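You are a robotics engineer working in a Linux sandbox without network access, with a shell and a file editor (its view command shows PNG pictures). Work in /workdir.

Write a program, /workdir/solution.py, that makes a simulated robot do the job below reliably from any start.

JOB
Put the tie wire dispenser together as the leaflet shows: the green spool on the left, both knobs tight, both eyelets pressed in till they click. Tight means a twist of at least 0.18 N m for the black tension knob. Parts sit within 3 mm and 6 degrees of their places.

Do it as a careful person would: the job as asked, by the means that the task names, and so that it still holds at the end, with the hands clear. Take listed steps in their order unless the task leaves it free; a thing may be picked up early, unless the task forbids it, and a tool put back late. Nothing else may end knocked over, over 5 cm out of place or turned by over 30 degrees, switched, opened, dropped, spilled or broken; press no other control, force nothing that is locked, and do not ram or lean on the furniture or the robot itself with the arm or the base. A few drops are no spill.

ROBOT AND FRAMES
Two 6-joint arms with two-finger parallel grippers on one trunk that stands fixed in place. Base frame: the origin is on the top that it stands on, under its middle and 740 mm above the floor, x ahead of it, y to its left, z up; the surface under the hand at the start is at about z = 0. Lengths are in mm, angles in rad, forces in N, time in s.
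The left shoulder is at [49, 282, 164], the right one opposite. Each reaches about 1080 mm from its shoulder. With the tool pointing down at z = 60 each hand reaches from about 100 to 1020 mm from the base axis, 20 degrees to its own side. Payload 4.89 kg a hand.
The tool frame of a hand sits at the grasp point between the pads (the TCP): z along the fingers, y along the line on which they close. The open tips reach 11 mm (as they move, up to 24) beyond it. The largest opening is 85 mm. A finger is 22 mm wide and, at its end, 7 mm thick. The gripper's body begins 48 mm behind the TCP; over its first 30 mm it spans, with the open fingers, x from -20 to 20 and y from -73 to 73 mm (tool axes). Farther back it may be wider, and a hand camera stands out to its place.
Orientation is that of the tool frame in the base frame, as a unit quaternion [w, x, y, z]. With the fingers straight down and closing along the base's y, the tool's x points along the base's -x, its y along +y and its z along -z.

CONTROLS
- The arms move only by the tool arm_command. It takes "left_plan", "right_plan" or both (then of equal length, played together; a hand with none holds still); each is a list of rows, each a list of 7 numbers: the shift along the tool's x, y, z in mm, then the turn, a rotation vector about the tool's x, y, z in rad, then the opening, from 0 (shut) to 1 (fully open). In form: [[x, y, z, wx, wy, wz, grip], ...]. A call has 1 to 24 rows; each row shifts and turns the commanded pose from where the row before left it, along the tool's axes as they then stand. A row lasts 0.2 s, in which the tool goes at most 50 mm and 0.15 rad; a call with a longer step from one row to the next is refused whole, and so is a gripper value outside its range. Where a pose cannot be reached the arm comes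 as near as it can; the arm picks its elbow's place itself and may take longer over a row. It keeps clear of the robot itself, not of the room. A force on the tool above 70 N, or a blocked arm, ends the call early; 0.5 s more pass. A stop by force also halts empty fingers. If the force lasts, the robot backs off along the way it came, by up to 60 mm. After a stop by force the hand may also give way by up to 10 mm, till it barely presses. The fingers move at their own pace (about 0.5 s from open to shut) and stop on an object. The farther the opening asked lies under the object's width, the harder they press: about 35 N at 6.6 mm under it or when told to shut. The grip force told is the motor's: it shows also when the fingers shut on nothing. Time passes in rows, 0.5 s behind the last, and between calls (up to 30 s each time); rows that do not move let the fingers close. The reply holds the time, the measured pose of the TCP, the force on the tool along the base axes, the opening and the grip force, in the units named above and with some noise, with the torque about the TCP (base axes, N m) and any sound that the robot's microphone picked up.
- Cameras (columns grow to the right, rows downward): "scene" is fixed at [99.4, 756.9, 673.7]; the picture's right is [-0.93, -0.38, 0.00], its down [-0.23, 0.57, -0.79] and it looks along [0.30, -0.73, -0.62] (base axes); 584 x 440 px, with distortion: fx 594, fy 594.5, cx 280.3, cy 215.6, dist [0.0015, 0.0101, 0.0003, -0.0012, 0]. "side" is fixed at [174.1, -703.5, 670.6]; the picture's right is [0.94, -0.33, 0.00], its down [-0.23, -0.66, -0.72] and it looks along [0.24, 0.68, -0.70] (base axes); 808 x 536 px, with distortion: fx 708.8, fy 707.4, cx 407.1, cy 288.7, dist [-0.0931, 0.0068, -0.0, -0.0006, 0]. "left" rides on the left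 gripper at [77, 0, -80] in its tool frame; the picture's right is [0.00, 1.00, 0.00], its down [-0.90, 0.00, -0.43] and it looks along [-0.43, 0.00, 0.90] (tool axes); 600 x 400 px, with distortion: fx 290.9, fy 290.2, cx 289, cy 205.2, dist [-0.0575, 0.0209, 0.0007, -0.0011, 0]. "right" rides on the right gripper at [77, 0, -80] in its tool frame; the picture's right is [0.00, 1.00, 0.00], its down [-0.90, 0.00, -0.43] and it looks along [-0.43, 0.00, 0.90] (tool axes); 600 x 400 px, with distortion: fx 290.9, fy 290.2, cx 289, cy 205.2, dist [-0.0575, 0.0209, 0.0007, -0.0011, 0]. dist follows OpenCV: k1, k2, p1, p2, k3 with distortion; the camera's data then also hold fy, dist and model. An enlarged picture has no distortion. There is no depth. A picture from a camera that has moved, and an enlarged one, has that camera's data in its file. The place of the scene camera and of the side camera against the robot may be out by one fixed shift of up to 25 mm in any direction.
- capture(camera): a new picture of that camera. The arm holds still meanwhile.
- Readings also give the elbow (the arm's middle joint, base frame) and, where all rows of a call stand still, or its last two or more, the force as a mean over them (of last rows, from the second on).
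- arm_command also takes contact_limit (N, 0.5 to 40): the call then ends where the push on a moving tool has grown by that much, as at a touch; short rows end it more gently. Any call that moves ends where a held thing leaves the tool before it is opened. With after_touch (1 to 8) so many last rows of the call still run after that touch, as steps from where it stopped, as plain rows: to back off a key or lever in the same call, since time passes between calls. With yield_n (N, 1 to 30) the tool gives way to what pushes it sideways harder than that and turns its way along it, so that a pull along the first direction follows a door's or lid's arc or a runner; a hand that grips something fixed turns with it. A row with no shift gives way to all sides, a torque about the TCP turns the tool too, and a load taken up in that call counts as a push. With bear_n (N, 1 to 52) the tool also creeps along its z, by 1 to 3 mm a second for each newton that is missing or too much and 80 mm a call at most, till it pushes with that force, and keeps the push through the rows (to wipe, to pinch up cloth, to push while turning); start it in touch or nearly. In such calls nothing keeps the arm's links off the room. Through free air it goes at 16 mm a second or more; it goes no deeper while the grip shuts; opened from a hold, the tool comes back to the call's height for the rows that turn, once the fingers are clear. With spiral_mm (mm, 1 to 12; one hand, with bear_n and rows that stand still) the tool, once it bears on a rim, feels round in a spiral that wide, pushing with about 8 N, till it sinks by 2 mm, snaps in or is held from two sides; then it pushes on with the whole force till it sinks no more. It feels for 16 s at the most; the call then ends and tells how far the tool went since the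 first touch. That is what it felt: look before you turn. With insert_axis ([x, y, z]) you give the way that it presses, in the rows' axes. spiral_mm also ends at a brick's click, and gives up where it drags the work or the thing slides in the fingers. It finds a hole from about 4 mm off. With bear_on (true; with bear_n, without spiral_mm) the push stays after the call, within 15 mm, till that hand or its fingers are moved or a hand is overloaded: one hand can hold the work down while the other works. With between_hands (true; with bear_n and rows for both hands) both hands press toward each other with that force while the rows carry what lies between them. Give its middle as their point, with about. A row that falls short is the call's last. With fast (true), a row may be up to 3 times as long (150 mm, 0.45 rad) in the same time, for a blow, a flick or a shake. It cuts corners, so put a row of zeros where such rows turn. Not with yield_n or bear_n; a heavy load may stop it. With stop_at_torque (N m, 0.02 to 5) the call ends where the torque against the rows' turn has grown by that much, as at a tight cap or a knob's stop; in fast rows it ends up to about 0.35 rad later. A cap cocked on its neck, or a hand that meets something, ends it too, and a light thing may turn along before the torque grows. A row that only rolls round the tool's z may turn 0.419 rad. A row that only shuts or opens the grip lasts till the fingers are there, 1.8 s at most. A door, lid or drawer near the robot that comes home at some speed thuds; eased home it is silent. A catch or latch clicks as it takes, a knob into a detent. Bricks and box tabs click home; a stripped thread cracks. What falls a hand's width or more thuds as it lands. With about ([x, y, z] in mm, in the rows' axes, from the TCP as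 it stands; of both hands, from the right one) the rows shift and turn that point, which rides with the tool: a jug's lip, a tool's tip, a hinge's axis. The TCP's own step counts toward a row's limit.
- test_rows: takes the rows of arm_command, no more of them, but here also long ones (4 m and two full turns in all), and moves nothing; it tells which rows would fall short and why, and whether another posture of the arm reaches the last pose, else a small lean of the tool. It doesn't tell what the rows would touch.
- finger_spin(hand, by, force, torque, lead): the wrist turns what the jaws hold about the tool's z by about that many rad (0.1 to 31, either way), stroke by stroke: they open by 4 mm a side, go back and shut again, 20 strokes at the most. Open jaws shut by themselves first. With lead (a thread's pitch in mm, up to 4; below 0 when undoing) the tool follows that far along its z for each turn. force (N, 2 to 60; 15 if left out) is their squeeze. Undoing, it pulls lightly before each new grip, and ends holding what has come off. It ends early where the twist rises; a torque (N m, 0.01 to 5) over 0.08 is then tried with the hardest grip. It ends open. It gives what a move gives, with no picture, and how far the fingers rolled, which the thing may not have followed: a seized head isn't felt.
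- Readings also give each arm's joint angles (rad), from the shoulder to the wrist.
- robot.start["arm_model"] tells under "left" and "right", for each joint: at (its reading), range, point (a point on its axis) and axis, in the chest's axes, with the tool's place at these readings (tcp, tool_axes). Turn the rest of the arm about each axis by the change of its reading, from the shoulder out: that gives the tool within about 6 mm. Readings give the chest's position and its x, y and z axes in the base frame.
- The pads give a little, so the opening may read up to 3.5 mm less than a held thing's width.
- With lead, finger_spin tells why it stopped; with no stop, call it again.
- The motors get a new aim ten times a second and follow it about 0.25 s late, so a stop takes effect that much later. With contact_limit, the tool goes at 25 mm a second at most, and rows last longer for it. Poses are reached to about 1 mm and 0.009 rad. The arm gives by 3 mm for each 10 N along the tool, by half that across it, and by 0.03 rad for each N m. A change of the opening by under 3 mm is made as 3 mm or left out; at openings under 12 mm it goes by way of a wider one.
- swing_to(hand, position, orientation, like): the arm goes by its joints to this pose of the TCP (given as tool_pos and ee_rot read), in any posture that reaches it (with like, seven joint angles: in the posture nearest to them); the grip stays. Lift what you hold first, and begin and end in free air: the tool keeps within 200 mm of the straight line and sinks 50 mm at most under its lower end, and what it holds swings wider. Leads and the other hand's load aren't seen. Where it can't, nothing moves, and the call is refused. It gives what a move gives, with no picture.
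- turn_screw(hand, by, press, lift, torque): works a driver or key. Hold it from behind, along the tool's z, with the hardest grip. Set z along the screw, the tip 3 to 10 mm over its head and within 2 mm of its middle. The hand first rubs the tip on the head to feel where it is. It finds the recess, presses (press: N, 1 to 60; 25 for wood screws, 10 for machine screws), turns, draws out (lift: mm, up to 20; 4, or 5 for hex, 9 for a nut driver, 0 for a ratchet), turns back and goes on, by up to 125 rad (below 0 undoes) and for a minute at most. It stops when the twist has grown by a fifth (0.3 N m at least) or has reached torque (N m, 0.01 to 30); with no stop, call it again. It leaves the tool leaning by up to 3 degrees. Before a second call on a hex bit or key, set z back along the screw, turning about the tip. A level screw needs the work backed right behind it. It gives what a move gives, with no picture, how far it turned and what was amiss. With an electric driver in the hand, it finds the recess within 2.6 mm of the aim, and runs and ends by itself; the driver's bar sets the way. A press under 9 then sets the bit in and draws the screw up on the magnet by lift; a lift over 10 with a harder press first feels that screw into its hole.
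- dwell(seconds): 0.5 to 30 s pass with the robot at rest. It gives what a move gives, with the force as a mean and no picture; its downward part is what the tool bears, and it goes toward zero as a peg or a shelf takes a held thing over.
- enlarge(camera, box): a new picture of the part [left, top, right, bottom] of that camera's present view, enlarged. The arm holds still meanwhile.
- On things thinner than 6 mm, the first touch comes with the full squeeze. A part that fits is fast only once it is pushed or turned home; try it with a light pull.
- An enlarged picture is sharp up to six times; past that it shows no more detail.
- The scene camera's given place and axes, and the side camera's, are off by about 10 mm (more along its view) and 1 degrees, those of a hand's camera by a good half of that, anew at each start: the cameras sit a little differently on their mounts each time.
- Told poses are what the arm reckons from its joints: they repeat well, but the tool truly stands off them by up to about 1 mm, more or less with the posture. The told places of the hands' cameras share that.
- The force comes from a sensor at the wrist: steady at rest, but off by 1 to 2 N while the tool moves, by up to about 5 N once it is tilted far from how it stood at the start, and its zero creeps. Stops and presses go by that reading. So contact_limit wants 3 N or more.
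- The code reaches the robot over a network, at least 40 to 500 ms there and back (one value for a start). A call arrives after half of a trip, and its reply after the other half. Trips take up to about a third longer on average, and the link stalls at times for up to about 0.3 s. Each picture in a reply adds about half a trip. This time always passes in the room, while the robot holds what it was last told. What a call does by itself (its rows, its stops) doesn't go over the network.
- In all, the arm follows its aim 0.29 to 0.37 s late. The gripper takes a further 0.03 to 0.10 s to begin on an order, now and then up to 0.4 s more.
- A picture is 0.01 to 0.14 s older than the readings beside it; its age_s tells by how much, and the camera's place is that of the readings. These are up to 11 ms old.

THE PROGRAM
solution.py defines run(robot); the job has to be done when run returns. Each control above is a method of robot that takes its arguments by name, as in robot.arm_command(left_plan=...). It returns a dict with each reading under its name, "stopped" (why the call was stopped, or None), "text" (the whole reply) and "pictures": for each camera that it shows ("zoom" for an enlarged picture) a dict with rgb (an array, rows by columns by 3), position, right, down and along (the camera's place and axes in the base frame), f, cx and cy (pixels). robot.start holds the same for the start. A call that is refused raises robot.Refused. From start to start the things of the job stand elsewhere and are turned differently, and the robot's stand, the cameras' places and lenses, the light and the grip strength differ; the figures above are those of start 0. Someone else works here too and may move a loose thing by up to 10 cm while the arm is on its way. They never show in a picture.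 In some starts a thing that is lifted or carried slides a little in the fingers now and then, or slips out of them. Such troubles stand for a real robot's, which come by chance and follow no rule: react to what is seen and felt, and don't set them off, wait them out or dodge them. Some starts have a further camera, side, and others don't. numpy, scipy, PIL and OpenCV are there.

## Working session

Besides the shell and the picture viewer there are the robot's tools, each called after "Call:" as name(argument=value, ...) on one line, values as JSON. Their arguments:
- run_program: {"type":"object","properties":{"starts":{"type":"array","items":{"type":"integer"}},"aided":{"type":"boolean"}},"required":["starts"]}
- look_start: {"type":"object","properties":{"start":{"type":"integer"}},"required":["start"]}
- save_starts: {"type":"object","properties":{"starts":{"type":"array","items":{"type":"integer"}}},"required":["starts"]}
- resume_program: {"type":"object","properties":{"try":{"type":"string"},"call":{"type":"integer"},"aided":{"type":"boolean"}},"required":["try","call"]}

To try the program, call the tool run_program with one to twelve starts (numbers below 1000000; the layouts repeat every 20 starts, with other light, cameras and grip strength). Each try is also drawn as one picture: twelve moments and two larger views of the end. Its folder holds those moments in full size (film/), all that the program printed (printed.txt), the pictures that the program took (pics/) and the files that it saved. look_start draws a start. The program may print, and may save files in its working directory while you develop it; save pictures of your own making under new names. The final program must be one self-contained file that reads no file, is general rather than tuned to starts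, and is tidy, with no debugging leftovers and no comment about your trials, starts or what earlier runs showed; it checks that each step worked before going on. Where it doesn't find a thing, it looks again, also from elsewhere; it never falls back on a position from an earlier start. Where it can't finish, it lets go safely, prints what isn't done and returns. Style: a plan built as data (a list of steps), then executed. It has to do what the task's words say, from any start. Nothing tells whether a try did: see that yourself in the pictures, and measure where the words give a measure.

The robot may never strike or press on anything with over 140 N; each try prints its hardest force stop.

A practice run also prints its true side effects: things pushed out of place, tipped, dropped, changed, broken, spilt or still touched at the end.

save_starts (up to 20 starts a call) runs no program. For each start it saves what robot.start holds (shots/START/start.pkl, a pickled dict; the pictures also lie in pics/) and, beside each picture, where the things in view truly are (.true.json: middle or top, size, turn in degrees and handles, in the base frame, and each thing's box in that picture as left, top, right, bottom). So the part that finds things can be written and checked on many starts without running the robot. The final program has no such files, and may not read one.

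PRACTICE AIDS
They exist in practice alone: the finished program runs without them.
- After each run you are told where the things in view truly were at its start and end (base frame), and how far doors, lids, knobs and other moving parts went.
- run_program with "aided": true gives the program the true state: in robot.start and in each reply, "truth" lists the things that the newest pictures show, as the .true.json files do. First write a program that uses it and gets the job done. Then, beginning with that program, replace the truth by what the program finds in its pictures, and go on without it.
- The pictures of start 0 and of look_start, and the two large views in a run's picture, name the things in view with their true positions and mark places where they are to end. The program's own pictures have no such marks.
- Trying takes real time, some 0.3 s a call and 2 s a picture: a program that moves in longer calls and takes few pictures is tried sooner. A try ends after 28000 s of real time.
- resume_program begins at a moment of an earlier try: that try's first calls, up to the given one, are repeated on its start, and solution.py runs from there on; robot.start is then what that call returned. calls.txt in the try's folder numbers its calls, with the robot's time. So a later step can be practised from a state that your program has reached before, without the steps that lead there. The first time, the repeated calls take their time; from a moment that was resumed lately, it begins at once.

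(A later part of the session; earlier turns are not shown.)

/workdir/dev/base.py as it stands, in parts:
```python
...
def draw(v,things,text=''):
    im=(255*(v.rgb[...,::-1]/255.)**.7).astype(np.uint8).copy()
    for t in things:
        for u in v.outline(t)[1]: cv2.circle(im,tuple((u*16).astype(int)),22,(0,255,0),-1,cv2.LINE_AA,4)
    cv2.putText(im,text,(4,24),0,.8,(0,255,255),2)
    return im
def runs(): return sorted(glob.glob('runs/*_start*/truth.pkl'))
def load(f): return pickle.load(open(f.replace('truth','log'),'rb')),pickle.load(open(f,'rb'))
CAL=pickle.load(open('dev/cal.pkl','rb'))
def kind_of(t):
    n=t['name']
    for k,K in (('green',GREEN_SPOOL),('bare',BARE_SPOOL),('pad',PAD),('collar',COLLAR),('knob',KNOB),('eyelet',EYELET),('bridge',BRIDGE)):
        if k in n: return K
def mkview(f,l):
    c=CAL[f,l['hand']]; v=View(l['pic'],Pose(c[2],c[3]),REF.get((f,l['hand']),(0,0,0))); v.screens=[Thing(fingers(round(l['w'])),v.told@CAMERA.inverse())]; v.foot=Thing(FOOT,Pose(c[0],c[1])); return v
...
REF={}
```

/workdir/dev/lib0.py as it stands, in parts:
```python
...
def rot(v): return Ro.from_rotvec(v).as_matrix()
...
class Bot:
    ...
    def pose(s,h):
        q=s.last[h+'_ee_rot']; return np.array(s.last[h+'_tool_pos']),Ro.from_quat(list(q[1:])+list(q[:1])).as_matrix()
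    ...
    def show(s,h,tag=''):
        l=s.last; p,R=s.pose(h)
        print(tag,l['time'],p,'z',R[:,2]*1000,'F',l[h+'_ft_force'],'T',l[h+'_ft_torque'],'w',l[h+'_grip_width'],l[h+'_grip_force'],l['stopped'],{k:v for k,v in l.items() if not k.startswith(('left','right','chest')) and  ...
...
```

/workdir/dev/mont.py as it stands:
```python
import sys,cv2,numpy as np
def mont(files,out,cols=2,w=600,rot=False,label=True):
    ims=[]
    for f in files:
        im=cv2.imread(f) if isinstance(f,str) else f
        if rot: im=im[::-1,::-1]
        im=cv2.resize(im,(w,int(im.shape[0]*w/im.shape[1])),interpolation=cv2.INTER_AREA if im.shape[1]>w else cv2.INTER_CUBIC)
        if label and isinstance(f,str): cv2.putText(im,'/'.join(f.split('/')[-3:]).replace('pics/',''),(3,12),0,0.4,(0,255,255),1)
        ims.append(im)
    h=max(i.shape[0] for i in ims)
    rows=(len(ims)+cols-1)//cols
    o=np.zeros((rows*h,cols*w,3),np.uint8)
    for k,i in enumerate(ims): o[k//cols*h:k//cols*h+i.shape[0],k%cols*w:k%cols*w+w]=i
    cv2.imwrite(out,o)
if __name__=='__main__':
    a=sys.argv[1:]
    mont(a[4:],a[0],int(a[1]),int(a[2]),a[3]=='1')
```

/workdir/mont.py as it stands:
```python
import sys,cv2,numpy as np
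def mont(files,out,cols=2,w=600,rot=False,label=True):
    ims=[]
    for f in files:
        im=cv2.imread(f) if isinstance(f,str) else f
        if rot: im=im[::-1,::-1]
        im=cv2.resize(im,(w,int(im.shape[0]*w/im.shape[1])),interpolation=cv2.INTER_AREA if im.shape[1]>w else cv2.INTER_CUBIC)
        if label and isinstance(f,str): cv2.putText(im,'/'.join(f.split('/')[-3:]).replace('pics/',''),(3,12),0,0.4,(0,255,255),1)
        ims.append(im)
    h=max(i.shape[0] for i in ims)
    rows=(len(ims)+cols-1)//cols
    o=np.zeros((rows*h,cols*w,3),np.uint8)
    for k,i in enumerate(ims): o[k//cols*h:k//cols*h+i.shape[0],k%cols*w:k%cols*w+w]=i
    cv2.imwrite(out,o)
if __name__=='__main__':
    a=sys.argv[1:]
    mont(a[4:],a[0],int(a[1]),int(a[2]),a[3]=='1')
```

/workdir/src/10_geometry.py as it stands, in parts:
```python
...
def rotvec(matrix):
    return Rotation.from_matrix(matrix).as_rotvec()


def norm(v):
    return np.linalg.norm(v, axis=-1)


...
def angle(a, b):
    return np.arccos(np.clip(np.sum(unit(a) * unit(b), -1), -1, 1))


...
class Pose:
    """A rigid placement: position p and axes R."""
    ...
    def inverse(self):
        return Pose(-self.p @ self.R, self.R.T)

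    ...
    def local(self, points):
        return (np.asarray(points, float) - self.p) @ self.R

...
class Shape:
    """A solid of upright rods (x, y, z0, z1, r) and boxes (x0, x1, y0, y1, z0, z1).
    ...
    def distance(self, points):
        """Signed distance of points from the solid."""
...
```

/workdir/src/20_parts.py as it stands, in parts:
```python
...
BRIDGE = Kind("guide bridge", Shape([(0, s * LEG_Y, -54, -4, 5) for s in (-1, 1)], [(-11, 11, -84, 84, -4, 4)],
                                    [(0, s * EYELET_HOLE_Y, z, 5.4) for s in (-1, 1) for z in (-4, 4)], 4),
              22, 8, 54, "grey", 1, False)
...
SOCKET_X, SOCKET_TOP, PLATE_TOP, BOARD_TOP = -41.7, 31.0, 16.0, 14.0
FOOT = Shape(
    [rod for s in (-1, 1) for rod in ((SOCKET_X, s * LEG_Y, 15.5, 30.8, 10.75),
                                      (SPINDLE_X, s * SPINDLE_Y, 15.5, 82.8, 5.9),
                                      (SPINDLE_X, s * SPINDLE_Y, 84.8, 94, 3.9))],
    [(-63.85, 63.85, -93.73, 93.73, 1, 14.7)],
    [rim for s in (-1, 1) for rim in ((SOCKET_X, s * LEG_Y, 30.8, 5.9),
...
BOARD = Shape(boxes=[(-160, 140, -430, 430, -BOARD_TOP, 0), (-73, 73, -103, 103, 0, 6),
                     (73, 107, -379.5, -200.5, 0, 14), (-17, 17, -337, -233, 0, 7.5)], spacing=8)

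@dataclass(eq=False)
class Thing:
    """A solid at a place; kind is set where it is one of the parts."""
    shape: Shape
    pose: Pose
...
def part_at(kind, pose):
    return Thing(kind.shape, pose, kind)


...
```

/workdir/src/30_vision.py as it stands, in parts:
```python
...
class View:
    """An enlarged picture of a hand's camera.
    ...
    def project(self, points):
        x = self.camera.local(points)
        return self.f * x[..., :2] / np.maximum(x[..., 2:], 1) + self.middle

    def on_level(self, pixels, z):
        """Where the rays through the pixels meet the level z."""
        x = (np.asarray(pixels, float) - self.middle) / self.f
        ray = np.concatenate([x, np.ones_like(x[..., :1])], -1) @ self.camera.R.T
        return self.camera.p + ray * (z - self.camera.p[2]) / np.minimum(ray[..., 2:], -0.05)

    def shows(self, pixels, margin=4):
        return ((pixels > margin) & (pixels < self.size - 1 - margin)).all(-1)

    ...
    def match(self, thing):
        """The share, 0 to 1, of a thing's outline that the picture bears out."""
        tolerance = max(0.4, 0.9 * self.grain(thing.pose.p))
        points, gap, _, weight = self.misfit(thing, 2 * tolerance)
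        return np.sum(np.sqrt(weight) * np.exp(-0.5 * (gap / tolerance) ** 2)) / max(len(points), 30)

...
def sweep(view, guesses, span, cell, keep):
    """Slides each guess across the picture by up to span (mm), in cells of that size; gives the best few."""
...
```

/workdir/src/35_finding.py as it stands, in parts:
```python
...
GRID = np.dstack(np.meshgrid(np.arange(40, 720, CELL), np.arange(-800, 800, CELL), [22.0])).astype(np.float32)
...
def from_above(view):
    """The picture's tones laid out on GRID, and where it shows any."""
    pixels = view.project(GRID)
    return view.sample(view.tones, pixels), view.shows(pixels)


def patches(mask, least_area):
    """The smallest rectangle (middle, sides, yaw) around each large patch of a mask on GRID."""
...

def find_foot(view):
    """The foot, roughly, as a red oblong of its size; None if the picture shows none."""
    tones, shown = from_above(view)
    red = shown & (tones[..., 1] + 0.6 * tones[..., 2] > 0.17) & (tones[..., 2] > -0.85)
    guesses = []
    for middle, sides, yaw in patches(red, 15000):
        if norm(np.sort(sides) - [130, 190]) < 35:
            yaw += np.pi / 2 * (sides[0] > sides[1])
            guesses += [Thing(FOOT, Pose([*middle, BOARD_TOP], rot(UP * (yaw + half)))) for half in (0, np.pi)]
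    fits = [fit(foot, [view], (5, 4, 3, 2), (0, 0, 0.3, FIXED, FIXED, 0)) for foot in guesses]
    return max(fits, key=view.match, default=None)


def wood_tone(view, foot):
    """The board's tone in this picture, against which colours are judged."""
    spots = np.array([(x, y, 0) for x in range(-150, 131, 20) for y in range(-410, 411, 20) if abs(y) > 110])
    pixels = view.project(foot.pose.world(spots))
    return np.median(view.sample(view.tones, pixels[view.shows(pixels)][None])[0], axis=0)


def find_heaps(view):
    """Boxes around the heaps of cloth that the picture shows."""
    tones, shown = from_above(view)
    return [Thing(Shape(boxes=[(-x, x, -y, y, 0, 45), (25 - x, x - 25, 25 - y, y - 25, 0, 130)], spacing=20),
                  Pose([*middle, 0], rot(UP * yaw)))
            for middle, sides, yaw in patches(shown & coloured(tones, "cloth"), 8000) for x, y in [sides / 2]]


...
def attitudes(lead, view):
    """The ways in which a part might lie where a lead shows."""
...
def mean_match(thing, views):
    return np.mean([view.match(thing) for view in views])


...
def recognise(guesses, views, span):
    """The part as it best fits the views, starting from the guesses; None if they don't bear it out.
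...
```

```bash
cd /workdir && cat > dev/c7.py <<'EOF'
exec(open('dev/base.py').read())
for f in runs()[:3]:
    L,T=load(f)
    for h in('left','right'):
        D=[];W=[]
        for l in L:
            if l['hand']!=h: continue
            A=np.array([l['pic'][a] for a in ("right","down","along")]).T; u,_,vt=np.linalg.svd(A)
            told=Pose(l['pic']['position'],u@vt); tool=Pose(l['p'],l['R']); c=tool.inverse()@told
            t2=told@CAMERA.inverse()
            D.append(np.r_[c.p,np.degrees(rotvec(CAMERA.R.T@c.R))]); W.append(np.r_[t2.p-tool.p,np.degrees(rotvec(t2.R@tool.R.T))])
        D=np.array(D);W=np.array(W); print(f,h,D.mean(0),D.std(0),'|',W.mean(0),W.std(0))
print(W[:8]); print(l['pic'].keys(), l['pic']['position'],l['pic']['right'])
EOF
python dev/c7.py; sed -n 1,40p runs/009_start3/log.txt | cut -c1-220
```

```text
runs/008_start20/truth.pkl left [ 77.56   0.46 -79.42   0.02  -0.05   0.02] [0.26 0.38 0.26 0.02 0.05 0.05] | [-0.84  0.38 -0.44 -0.05  0.02 -0.02] [0.15 0.11 0.14 0.06 0.02 0.05]
runs/008_start20/truth.pkl right [ 77.13  -0.41 -79.89   0.03  -0.04  -0.03] [0.16 0.19 0.26 0.05 0.03 0.03] | [-0.22 -0.47 -0.07 -0.04  0.01  0.02] [0.15 0.17 0.21 0.04 0.05 0.03]
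runs/008_start22/truth.pkl left [ 77.69  -0.48 -79.39  -0.03  -0.05  -0.08] [0.3  0.33 0.25 0.07 0.05 0.03] | [-0.87 -0.57 -0.36 -0.06 -0.04  0.08] [0.09 0.12 0.1  0.03 0.06 0.04]
runs/008_start22/truth.pkl right [ 76.66  -0.32 -80.17   0.    -0.05  -0.1 ] [0.16 0.14 0.16 0.04 0.05 0.05] | [ 0.39 -0.38  0.03 -0.07 -0.01  0.1 ] [0.12 0.09 0.14 0.04 0.04 0.05]
runs/008_start27/truth.pkl left [ 77.02   0.52 -79.73   0.1   -0.01   0.03] [0.26 0.23 0.12 0.07 0.05 0.03] | [-0.28  0.53 -0.35 -0.    0.1  -0.03] [0.12 0.18 0.11 0.04 0.07 0.04]
runs/008_start27/truth.pkl right [ 77.27   0.03 -79.86   0.03  -0.05   0.04] [0.16 0.15 0.19 0.04 0.05 0.04] | [-0.36 -0.08 -0.06 -0.04  0.03 -0.04] [0.16 0.14 0.12 0.04 0.05 0.04]
[[-0.34  0.25  0.14  0.03  0.12 -0.01]
 [-0.35  0.17 -0.06 -0.05  0.02 -0.03]
 [-0.14 -0.31 -0.25 -0.04  0.04 -0.06]
 [-0.28  0.12  0.09  0.01  0.08 -0.04]
 [-0.37 -0.09 -0.23  0.    0.15 -0.05]
 [-0.52 -0.07 -0.08 -0.07  0.   -0.07]
 [-0.52 -0.07 -0.08 -0.07  0.   -0.07]
 [-0.53 -0.07 -0.09 -0.07  0.01 -0.07]]
dict_keys(['position', 'right', 'down', 'along', 'f', 'cx', 'cy', 'age_s', 'rgb']) [335.3 -69.9 430.6] [ 0.  1. -0.]
[325.  80.] (304.0, -325.0)
gripped 10.8 [ 304.3 -324.5   84.7] z [  -4.05    1.9  -999.99] F [-0.7, 0.2, 2.4] T [-0.04, -0.04, 0.03] w 21.9 38.1 None 
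lifted 12.2 [ 303.1 -325.5  179.4] z [    1.95     2.05 -1000.  ] F [0.1, 0.5, -2.2] T [-0.09, 0.02, -0.02] w 21.9 38.4 None 
above 21.4 [283.7  79.8 118.7] z [  -2.84   -5.65 -999.98] F [0.5, 0.1, -1.6] T [-0.04, 0.07, 0.01] w 21.9 38.2 None 
STOP stopped in row 7 (right hand): the force on the tool changed by as much as was asked; the commanded pose now lies on the row's line, as far along as the tool got
down 23.6 [283.2  80.3 100.7] z [  -1.42   -4.24 -999.99] F [-0.5, -0.6, 3.2] T [-0.45, 0.08, -0.05] w 21.9 38.3 stopped in row 7 (right hand): the force on the tool changed by as much as was asked; the commanded pose no
bear 25.4 [283.3  80.4 100.7] z [  -4.24   -4.24 -999.98] F [-0.7, -1.7, 8.1] T [-0.08, 0.18, 0.01] w 21.9 37.8 None 
bear 27.2 [283.5  80.5 100.6] z [  -5.66   -2.82 -999.98] F [-2.5, -4.0, 17.7] T [-0.17, 0.27, -0.01] w 21.9 38.6 None 
released 28.9 [283.5  80.4 100.6] z [  -5.66   -2.82 -999.98] F [0.3, 0.9, 0.0] T [-0.13, 0.04, -0.01] w 34.0 0.1 None 
[{'name': 'wire guide bridge', 'centre': [283.0, 80.0, 59.0], 'size': [168.0, 22.0, 58.0], 'yaw': 90.0, 'tilt': 0, 'foot_top_z': [30.0, 88.0]}]
gripped 42.7 [242.8 -89.   47.1] z [  -3.99    8.   -999.96] F [0.5, 0.4, 0.3] T [-0.07, 0.06, 0.01] w 18.1 26.8 None 
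lifted 44.3 [242.7 -89.5 179.8] z [   4.     -2.01 -999.99] F [0.6, 0.4, -0.9] T [-0.08, 0.1, 0.01] w 18.1 27.1 None 
above 51.3 [283.4 127.7 123.8] z [  -1.41    4.25 -999.99] F [-0.7, 0.5, -0.6] T [-0.1, -0.1, -0.01] w 18.1 26.7 None 
STOP stopped in row 4 (right hand): the force on the tool changed by as much as was asked; the commanded pose now lies on the row's line, as far along as the tool got
down 53.1 [283.7 127.4 115.3] z [   7.07    1.4  -999.97] F [0.1, 0.1, 0.6] T [-0.02, 0.03, 0.01] w 18.1 26.8 stopped in row 4 (right hand): the force on the tool changed by as much as was asked; the commanded pose now l
bear 54.9 [283.9 127.7 115.1] z [   7.07    1.4  -999.97] F [-0.7, -1.0, 7.4] T [-0.04, 0.07, 0.0] w 18.1 27.2 None 
bear 56.7 [283.9 128.2 114.8] z [   7.07    1.4  -999.97] F [-1.1, -2.1, 11.6] T [-0.07, 0.08, 0.01] w 18.1 26.7 None 
bear 58.5 [283.8 127.6 114.3] z [   7.07    1.4  -999.97] F [-1.8, -2.8, 14.2] T [-0.18, 0.12, 0.0] w 18.1 27.5 None {'heard': 'snap'}
bear 60.4 [283.8 127.7 114. ] z [   9.91    4.23 -999.94] F [-0.7, -4.6, 18.7] T [-0.19, 0.08, -0.01] w 18.1 27.5 None 
bear 62.2 [284.  128.1 112.3] z [   8.48    5.65 -999.95] F [-1.7, -3.9, 24.9] T [-0.15, 0.12, 0.02] w 18.1 27.2 None 
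bear 64.1 [284.2 128.2 112.2] z [   5.66    2.82 -999.98] F [-3.8, -7.1, 30.4] T [-0.25, 0.21, 0.04] w 18.1 26.9 None 
_grip_force: 26.9
right_joint angles: [0.956, 0.347, 0.0, 1.789, 2.142, 1.574, -0.613]
right_elbow: [137.9, -297.9, 563.8]
right joints allow a turn about the tool's z of: [3.665, -2.443]
chest position: [0.1, -0.2, 163.7]
chest axes: [[1.0, 0.0, 0.0003], [0.0, 1.0, 0.0001], [-0.0003, -0.0001, 1.0]]
[{'name': 'white guide eyelet', 'centre': [284.0, 128.0, 90.0], 'size': [18.0, 17.0, 17.0], 'yaw': 143.0, 'tilt': 1, 'foot_top_z': [81.0, 98.0]}, {'name': 'white guide eyelet', 'centre': [274.0, -220.0, 23.0], 'size': [1
released 66.2 [284.  128.2 112.2] z [   5.66    2.82 -999.98] F [0.0, -0.1, -0.1] T [0.01, 0.0, -0.01] w 30.0 0.0 None 
[{'name': 'white guide eyelet', 'centre': [283.0, 128.0, 90.0], 'size': [18.0, 17.0, 17.0], 'yaw': 143.0, 'tilt': 0, 'foot_top_z': [81.0, 98.0]}, {'name': 'white guide eyelet', 'centre': [274.0, -220.0, 23.0], 'size': [1
gripped 76.6 [ 274.7 -219.9   47.4] z [  -6.      1.99 -999.98] F [-0.2, 0.4, -0.2] T [-0.06, -0.03, 0.0] w 17.6 26.2 None 
lifted 78.2 [ 272.6 -219.9  180. ] z [   2.     -4.   -999.99] F [-0.3, 0.4, -0.5] T [-0.06, -0.03, -0.01] w 17.6 26.4 None 
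above 83.2 [283.  32. 124.] z [    2.     2. -1000.] F [0.0, 0.0, 0.8] T [-0.01, 0.0, 0.01] w 17.6 25.9 None 
STOP stopped in row 4 (right hand): the force on the tool changed by as much as was asked; the commanded pose now lies on the row's line, as far along as the tool got
down 84.9 [284.   32.2 115.5] z [  -8.     -6.   -999.95] F [0.0, 1.1, 1.2] T [-0.17, 0.02, -0.01] w 17.6 26.9 stopped in row 4 (right hand): the force on the tool changed by as much as was asked; the commanded pose now 
step 86.4 [284.   32.2 115.5] z [  -8.     -6.   -999.95] F [0.0, 1.2, 2.6] T [-0.21, 0.02, -0.01] w 17.6 26.4 None 
step 87.8 [284.2  32.4 115.4] z [  -8.     -6.   -999.95] F [0.1, 0.5, 5.0] T [-0.17, 0.06, -0.01] w 17.6 26.4 None 
step 89.2 [284.4  32.2 115.4] z [  -6.     -2.   -999.98] F [-0.1, 2.1, 7.2] T [-0.14, 0.06, 0.0] w 17.6 25.8 None 
step 90.6 [283.9  32.5 115.3] z [  -6.     -2.   -999.98] F [-0.3, -0.9, 10.3] T [-0.15, -0.03, -0.01] w 17.6 26.3 None 
step 92.0 [284.4  32.5 115.3] z [  -6.      0.   -999.98] F [-0.8, 0.7, 12.9] T [-0.08, 0.0, 0.0] w 17.6 26.7 None 
```

```bash
cd /workdir && python - <<'EOF'
import re
s=open('src/35_finding.py').read()
a=s.index('def find_foot'); b=s.index('def wood_tone')
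s=s[:a]+'''def find_foot(view):
    """The foot, roughly, as a red oblong of its size; None if the picture shows none."""
    tones, shown = from_above(view)
    redness = tones[..., 1] + 0.4 * tones[..., 2]
    guesses = []
    for level in np.median(redness[shown]) + np.arange(0.2, 0.7, 0.1):
        for middle, sides, yaw in patches(shown & (redness > level), 15000):
            if norm(np.sort(sides) - [130, 190]) < 35:
                yaw += np.pi / 2 * (sides[0] > sides[1])
                guesses += [Thing(FOOT, Pose([*middle, BOARD_TOP], rot(UP * (yaw + half)))) for half in (0, np.pi)]
    fits = [fit(foot, [view], (5, 4, 3, 2), (0, 0, 0.3, FIXED, FIXED, 0)) for foot in guesses]
    return max((foot for foot in fits if view.match(foot) > 0.4), key=view.match, default=None)


def find_leaflet(views, board):
    """The leaflet on its stand behind the board, as a solid to keep clear of; None if it doesn't show."""
    guesses = [Thing(SHEET, board.pose @ Pose([170, y, -BOARD_TOP], rot(UP * yaw) @ rot(Y_AXIS * SHEET_LEAN)))
               for y in range(-180, 181, 30) for yaw in (-0.06, -0.03, 0, 0.03, 0.06)]
    fits = [fit(sheet, views, (8, 6, 4, 3), (0, 0, 1, FIXED, 1, 0))
            for view in views for sheet in sweep(view, guesses, 20, 3, 3)]
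    sheet = max(fits, key=lambda sheet: mean_match(sheet, views), default=None)
    return sheet, mean_match(sheet, views)


'''+s[b:]
s=s.replace('''def find_heaps(view):
    """Boxes around the heaps of cloth that the picture shows."""
    tones, shown = from_above(view)
''','''def find_heaps(view, foot):
    """Boxes around the heaps of cloth that the picture shows."""
    tones, shown = from_above(view)
    shown &= foot.shape.distance(foot.pose.local(GRID)) > 30
''')
open('src/35_finding.py','w').write(s)
s=open('src/20_parts.py').read()
s=s.replace('''

@dataclass(eq=False)
class Thing''','''SHEET, SHEET_LEAN = Shape(boxes=[(0, 0.5, -210, 210, 0, 297)], spacing=6), 0.47


@dataclass(eq=False)
class Thing''')
open('src/20_parts.py','w').write(s)
EOF
cat > dev/c6.py <<'EOF'
exec(open('dev/base.py').read())
ims=[]
for f in runs():
    L,T=load(f); F=[t for t in T if 'foot' in t['name']][0]['centre']; Lf=[t for t in T if 'leaflet' in t['name']][0]
    W=[]
    for h in('left','right'):
        l=[l for l in L if l['tag']=='wide' and l['hand']==h][0]; t0=time.time()
        v=View(l['pic']); ft=find_foot(v); w=mkview(f,l); REF[f,h]=wood_tone(w,w.foot); w=mkview(f,l); W.append(w)
        print(f[14:16],h,'foot',ft.pose.p-[F[0],F[1],14],np.degrees(rotvec(ft.pose.R)[2]).round(1),round(v.match(ft),2),[(x.pose.p.round(),x.shape.boxes[0,:2,1].round()) for x in find_heaps(w,w.foot)],round(time.time()-t0,1))
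    t0=time.time(); sh,m=find_leaflet(W,w.foot); print('   leaflet',sh.pose.p,np.degrees(rotvec(sh.pose.R)),round(m,2),Lf['centre'],Lf['yaw'],round(time.time()-t0,1))
    ims+=[draw(w,[sh,Thing(BOARD,w.foot.pose)]) for w in W]
mont(ims,'v/a.png',4,450)
EOF
python dev/c6.py
```

```text
20 left foot [-4.94 10.52  0.27] -0.0 0.79 [(array([352., 613.,   0.]), array([109., 127.]))] 0.7
20 right foot [ 2.89 10.29 -1.08] 0.1 0.65 [] 0.5
   leaflet [536.69  68.08   0.48] [ 0.26 31.11 -1.6 ] 0.91 [633.0, 64.0, 133.0] -92.0 0.3
22 left foot [ 4.8   3.78 -3.54] 0.2 0.8 [(array([304., 504.,   0.]), array([109., 117.]))] 0.6
22 right foot [-4.05  5.06  7.14] 0.3 0.7 [] 0.5
   leaflet [493.69 -91.26   3.52] [-0.31 29.03  1.29] 0.94 [591.0, -89.0, 133.0] -89.0 0.3
27 left foot [-1.68 -5.23  0.7 ] 0.0 0.78 [(array([355., 611.,   0.]), array([108., 125.]))] 0.6
27 right foot [-1.33  2.94  7.18] -0.3 0.73 [] 0.5
   leaflet [555.33   4.2   -1.61] [-0.08 32.33  0.61] 0.84 [651.0, 6.0, 133.0] -89.0 0.3
29 left foot [0.47 7.29 4.29] 0.4 0.76 [(array([353., 611.,   0.]), array([108., 127.]))] 0.6
29 right foot [-2.39 -4.35  0.87] -0.1 0.75 [] 0.5
   leaflet [537.26  12.53   1.57] [ 0.24 31.06 -1.3 ] 0.91 [634.0, 12.0, 133.0] -91.0 0.3
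31 left foot [ 2.28 -2.82 -0.89] -0.0 0.81 [(array([359., 610.,   0.]), array([108., 125.]))] 0.6
31 right foot [0.41 0.36 0.13] -0.0 0.75 [] 0.5
   leaflet [550.99  36.04   2.28] [-0.33 30.1   1.36] 0.88 [647.0, 40.0, 133.0] -88.0 0.3
34 left foot [3.73 6.04 5.75] 0.2 0.73 [(array([354., 613.,   0.]), array([109., 127.]))] 0.6
34 right foot [-6.68  4.53  2.11] -0.3 0.75 [] 0.5
   leaflet [547.96  30.1    2.94] [-0.03 30.29 -0.08] 0.9 [645.0, 30.0, 133.0] -90.0 0.3
```

View /workdir/v/a.png

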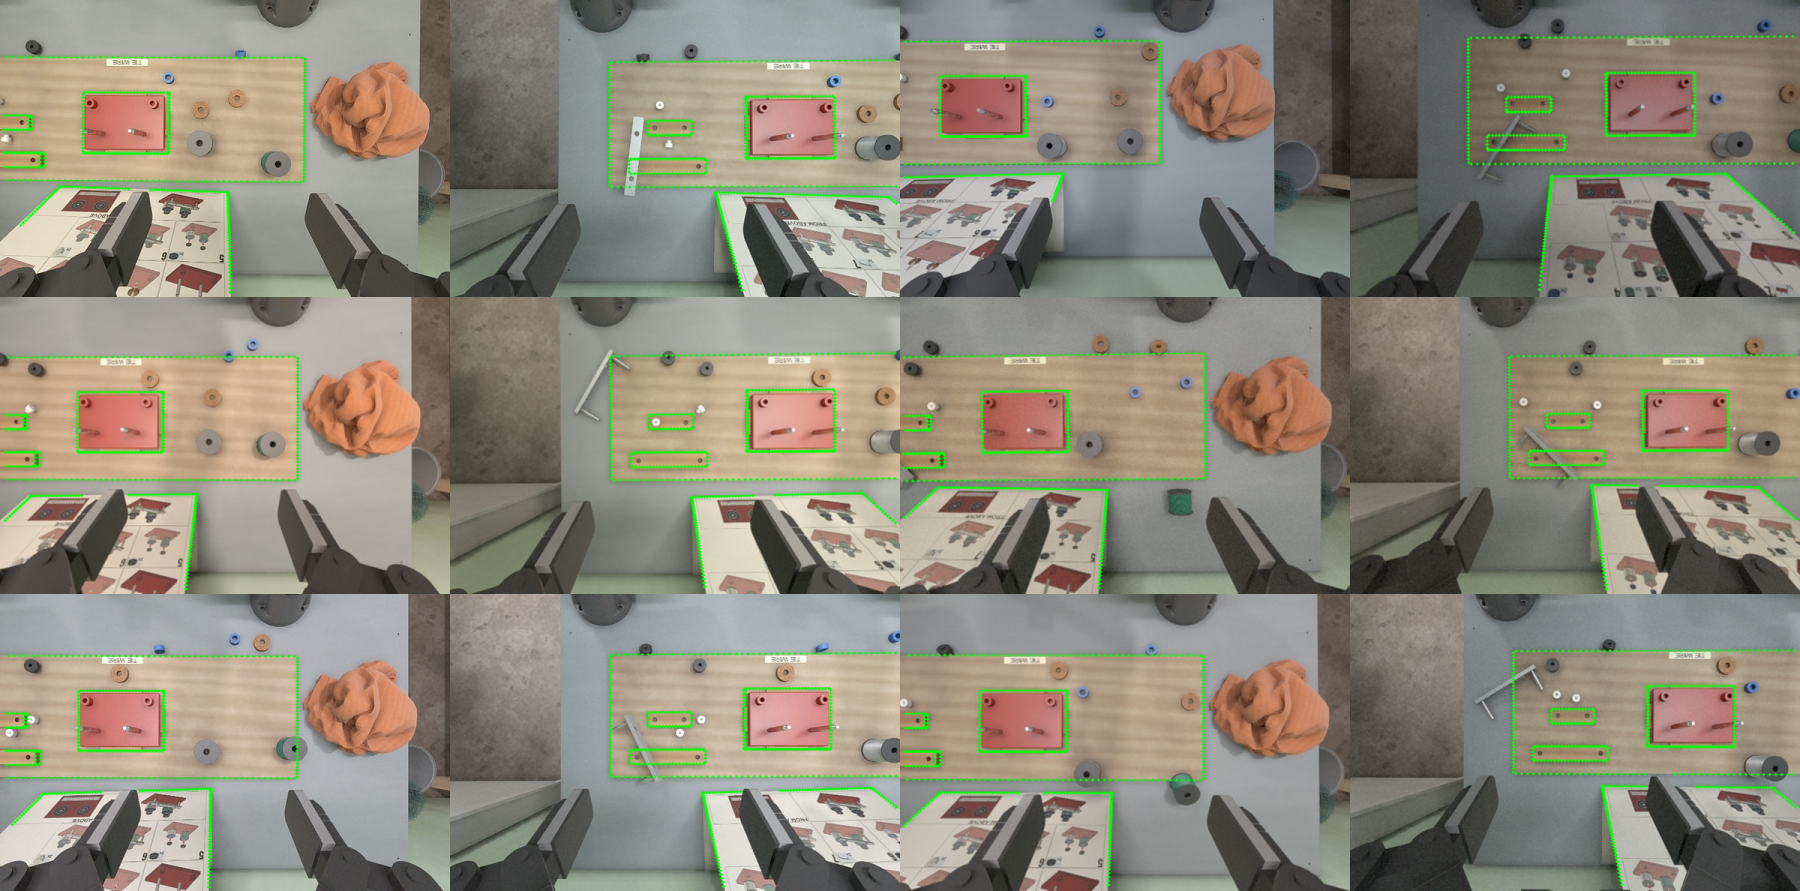

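```bash
cd /workdir && python - <<'EOF'
s=open('src/20_parts.py').read()
s=s.replace('SHEET, SHEET_LEAN = Shape(boxes=[(0, 0.5, -210, 210, 0, 297)], spacing=6), 0.47','''SHEET, SHEET_LEAN = Shape(boxes=[(0, 0.5, -210, 210, 0, 306)], spacing=6), 0.524
LEAFLET = Shape(boxes=[(-4, 170, -215, 215, -20, 312)], spacing=15)
BEHIND_BOARD = Shape(boxes=[(-20, 170, -350, 350, -20, 312)], spacing=15)
MAST = Shape(boxes=[(-130, 80, -45, 45, 0, 120), (-130, 25, -45, 45, 0, 900)], spacing=15)''')
open('src/20_parts.py','w').write(s)
s=open('src/35_finding.py').read()
s=s.replace('''as a solid to keep clear of; None if it doesn't show."""''','''as a solid to keep clear of; failing that, all the room there."""''')
s=s.replace('''    return sheet, mean_match(sheet, views)
''','''    if sheet and mean_match(sheet, views) > 0.7:
        return Thing(LEAFLET, sheet.pose)
    return Thing(BEHIND_BOARD, guesses[len(guesses) // 2].pose)
''')
open('src/35_finding.py','w').write(s)
s=open('dev/base.py').read()
s+='''for _f in runs():
    _L,_T=load(_f)
    for _l in _L:
        if _l['tag']=='wide' and (_f,_l['hand']) in CAL: _w=mkview(_f,_l); REF[_f,_l['hand']]=wood_tone(_w,_w.foot)
'''
open('dev/base.py','w').write(s)
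EOF
cat > dev/c8.py <<'EOF'
exec(open('dev/base.py').read())
ims=[]; rng=np.random.default_rng(0)
for f in runs():
    L,T=load(f)
    for l in L:
        if l['tag']!='far': continue
        t=l['thing']; K=kind_of(t); v=mkview(f,l); c=np.array(t['centre']); t0=time.time()
        p=v.on_level(v.project(c),22)+np.r_[rng.normal(size=2)*K.width*.1,0]
        yaw=np.radians(t['yaw'])+np.pi/2
        lead=part_at(K,Pose(p,rot(UP*yaw)))
        r=recognise(attitudes(lead,v),[v],60 if K is BRIDGE else K.width*.5)
        n=[x for x in L if x['tag']=='near' and x['thing']['centre']==t['centre']][0]; v2=mkview(f,n)
        if r is None: print(f[14:16],K.name,'NONE',t['tilt']); ims.append(draw(v,[],'none')); continue
        t1=time.time()-t0
        r2=recognise([r],[v,v2],12)
        tl=lambda r:int(np.degrees(angle(r.pose.z,UP)))
        odd=r2 is None or t['tilt']>0 or tl(r)>0 or tl(r2)>0 or norm((r2.pose.p-c)[:2])>1.8 or K is BRIDGE
        if odd: print(f[14:16],K.name.ljust(14),t['tilt'],tl(r),r.pose.p-c,round(v.match(r),2),round(t1,1),'|',(tl(r2),r2.pose.p-c,round(v.match(r2),2),round(v2.match(r2),2)) if r2 else None)
        if K is BRIDGE or r2 is None: ims+=[draw(v,[r]),draw(v2,[r2 or r])]
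mont(ims,'v/a.png',5,380)
EOF
python dev/c8.py
```

```text
20 thrust collar  47 46 [-2.01  1.31 -3.69] 0.85 0.1 | (45, array([-2.24,  1.32, -4.09]), np.float64(0.85), np.float64(0.89))
20 bare spool NONE 0
20 guide bridge   0 13 [ 0.65 -0.88 22.02] 0.92 0.3 | (0, array([ 0.81,  0.19, 23.18]), np.float64(0.75), np.float64(0.86))
20 guide eyelet   90 93 [ 3.47 -0.22 -2.22] 0.9 0.2 | (92, array([ 3.53, -0.25, -2.05]), np.float64(0.91), np.float64(0.77))
20 tension knob   57 57 [3.54 1.8  8.83] 0.89 0.2 | (57, array([-2.76,  0.  , -3.49]), np.float64(0.91), np.float64(0.81))
22 bare spool NONE 0
22 thrust collar  0 0 [ 1.   -1.21 -1.77] 0.9 0.2 | None
22 guide bridge   56 82 [ -6.31 -16.5   -7.89] 0.82 0.3 | None
22 guide eyelet   0 0 [ 2.3  -1.61  6.24] 0.93 0.2 | (2, array([ 0.29, -0.7 , -0.36]), np.float64(0.83), np.float64(0.74))
22 tension knob   0 0 [ 2.31 -1.33  3.01] 0.8 0.2 | (0, array([ 3.09, -1.16,  4.75]), np.float64(0.78), np.float64(0.7))
22 guide eyelet   0 0 [3.13 0.11 7.08] 0.92 0.2 | None
27 green spool NONE 0
27 bare spool NONE 0
27 guide bridge   82 61 [-12.93 -21.63   9.7 ] 0.8 0.3 | None
27 guide eyelet   90 95 [-0.4   1.25  5.3 ] 0.81 0.2 | (90, array([-2.44,  2.58, -1.95]), np.float64(0.72), np.float64(0.89))
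27 guide eyelet   0 10 [-1.05 -0.1   4.49] 0.96 0.2 | (0, array([-0.72,  0.42,  3.11]), np.float64(0.81), np.float64(0.92))
29 brake pad      23 22 [-0.08 -0.76 -1.97] 0.9 0.1 | (22, array([ 0.03, -0.81, -1.74]), np.float64(0.9), np.float64(0.93))
29 green spool    90 89 [-0.12 -0.32 -3.67] 0.87 0.2 | (89, array([-0.54, -0.98, -1.72]), np.float64(0.83), np.float64(0.88))
29 guide bridge   66 66 [-16.02  16.54   7.19] 0.76 0.3 | (67, array([-15.88,  16.59,   8.32]), np.float64(0.73), np.float64(0.67))
31 brake pad      0 0 [ 3.53  1.41 -0.28] 0.91 0.1 | None
31 green spool    0 0 [ 2.75 -2.05  5.2 ] 0.85 0.2 | (1, array([ 2.05,  0.34, -1.8 ]), np.float64(0.76), np.float64(0.72))
31 thrust collar  90 85 [-0.87  1.12 -2.49] 0.73 0.1 | None
31 brake pad      0 0 [1.14 2.99 1.91] 0.93 0.1 | None
31 bare spool NONE 0
31 thrust collar  180 0 [ 2.15  1.76 -1.38] 0.91 0.2 | (0, array([ 0.27,  1.67, -4.77]), np.float64(0.85), np.float64(0.71))
31 guide bridge   66 67 [-10.39  20.13   8.03] 0.83 0.3 | (67, array([-10.06,  20.54,   9.23]), np.float64(0.79), np.float64(0.79))
31 tension knob   29 30 [1.8  1.41 5.91] 0.75 0.2 | (28, array([-0.96,  0.63, -0.13]), np.float64(0.72), np.float64(0.87))
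34 green spool    24 24 [-0.31 -0.53  2.42] 0.79 0.2 | (24, array([ 0.17, -0.13, -0.91]), np.float64(0.65), np.float64(0.79))
34 guide bridge   81 64 [-19.99 -18.29   4.76] 0.82 0.3 | (80, array([-20.81, -12.61,   2.51]), np.float64(0.75), np.float64(0.76))
34 tension knob   28 30 [ 2.44 -0.53  6.99] 0.77 0.3 | (26, array([-0.34,  0.53,  0.93]), np.float64(0.68), np.float64(0.87))
```

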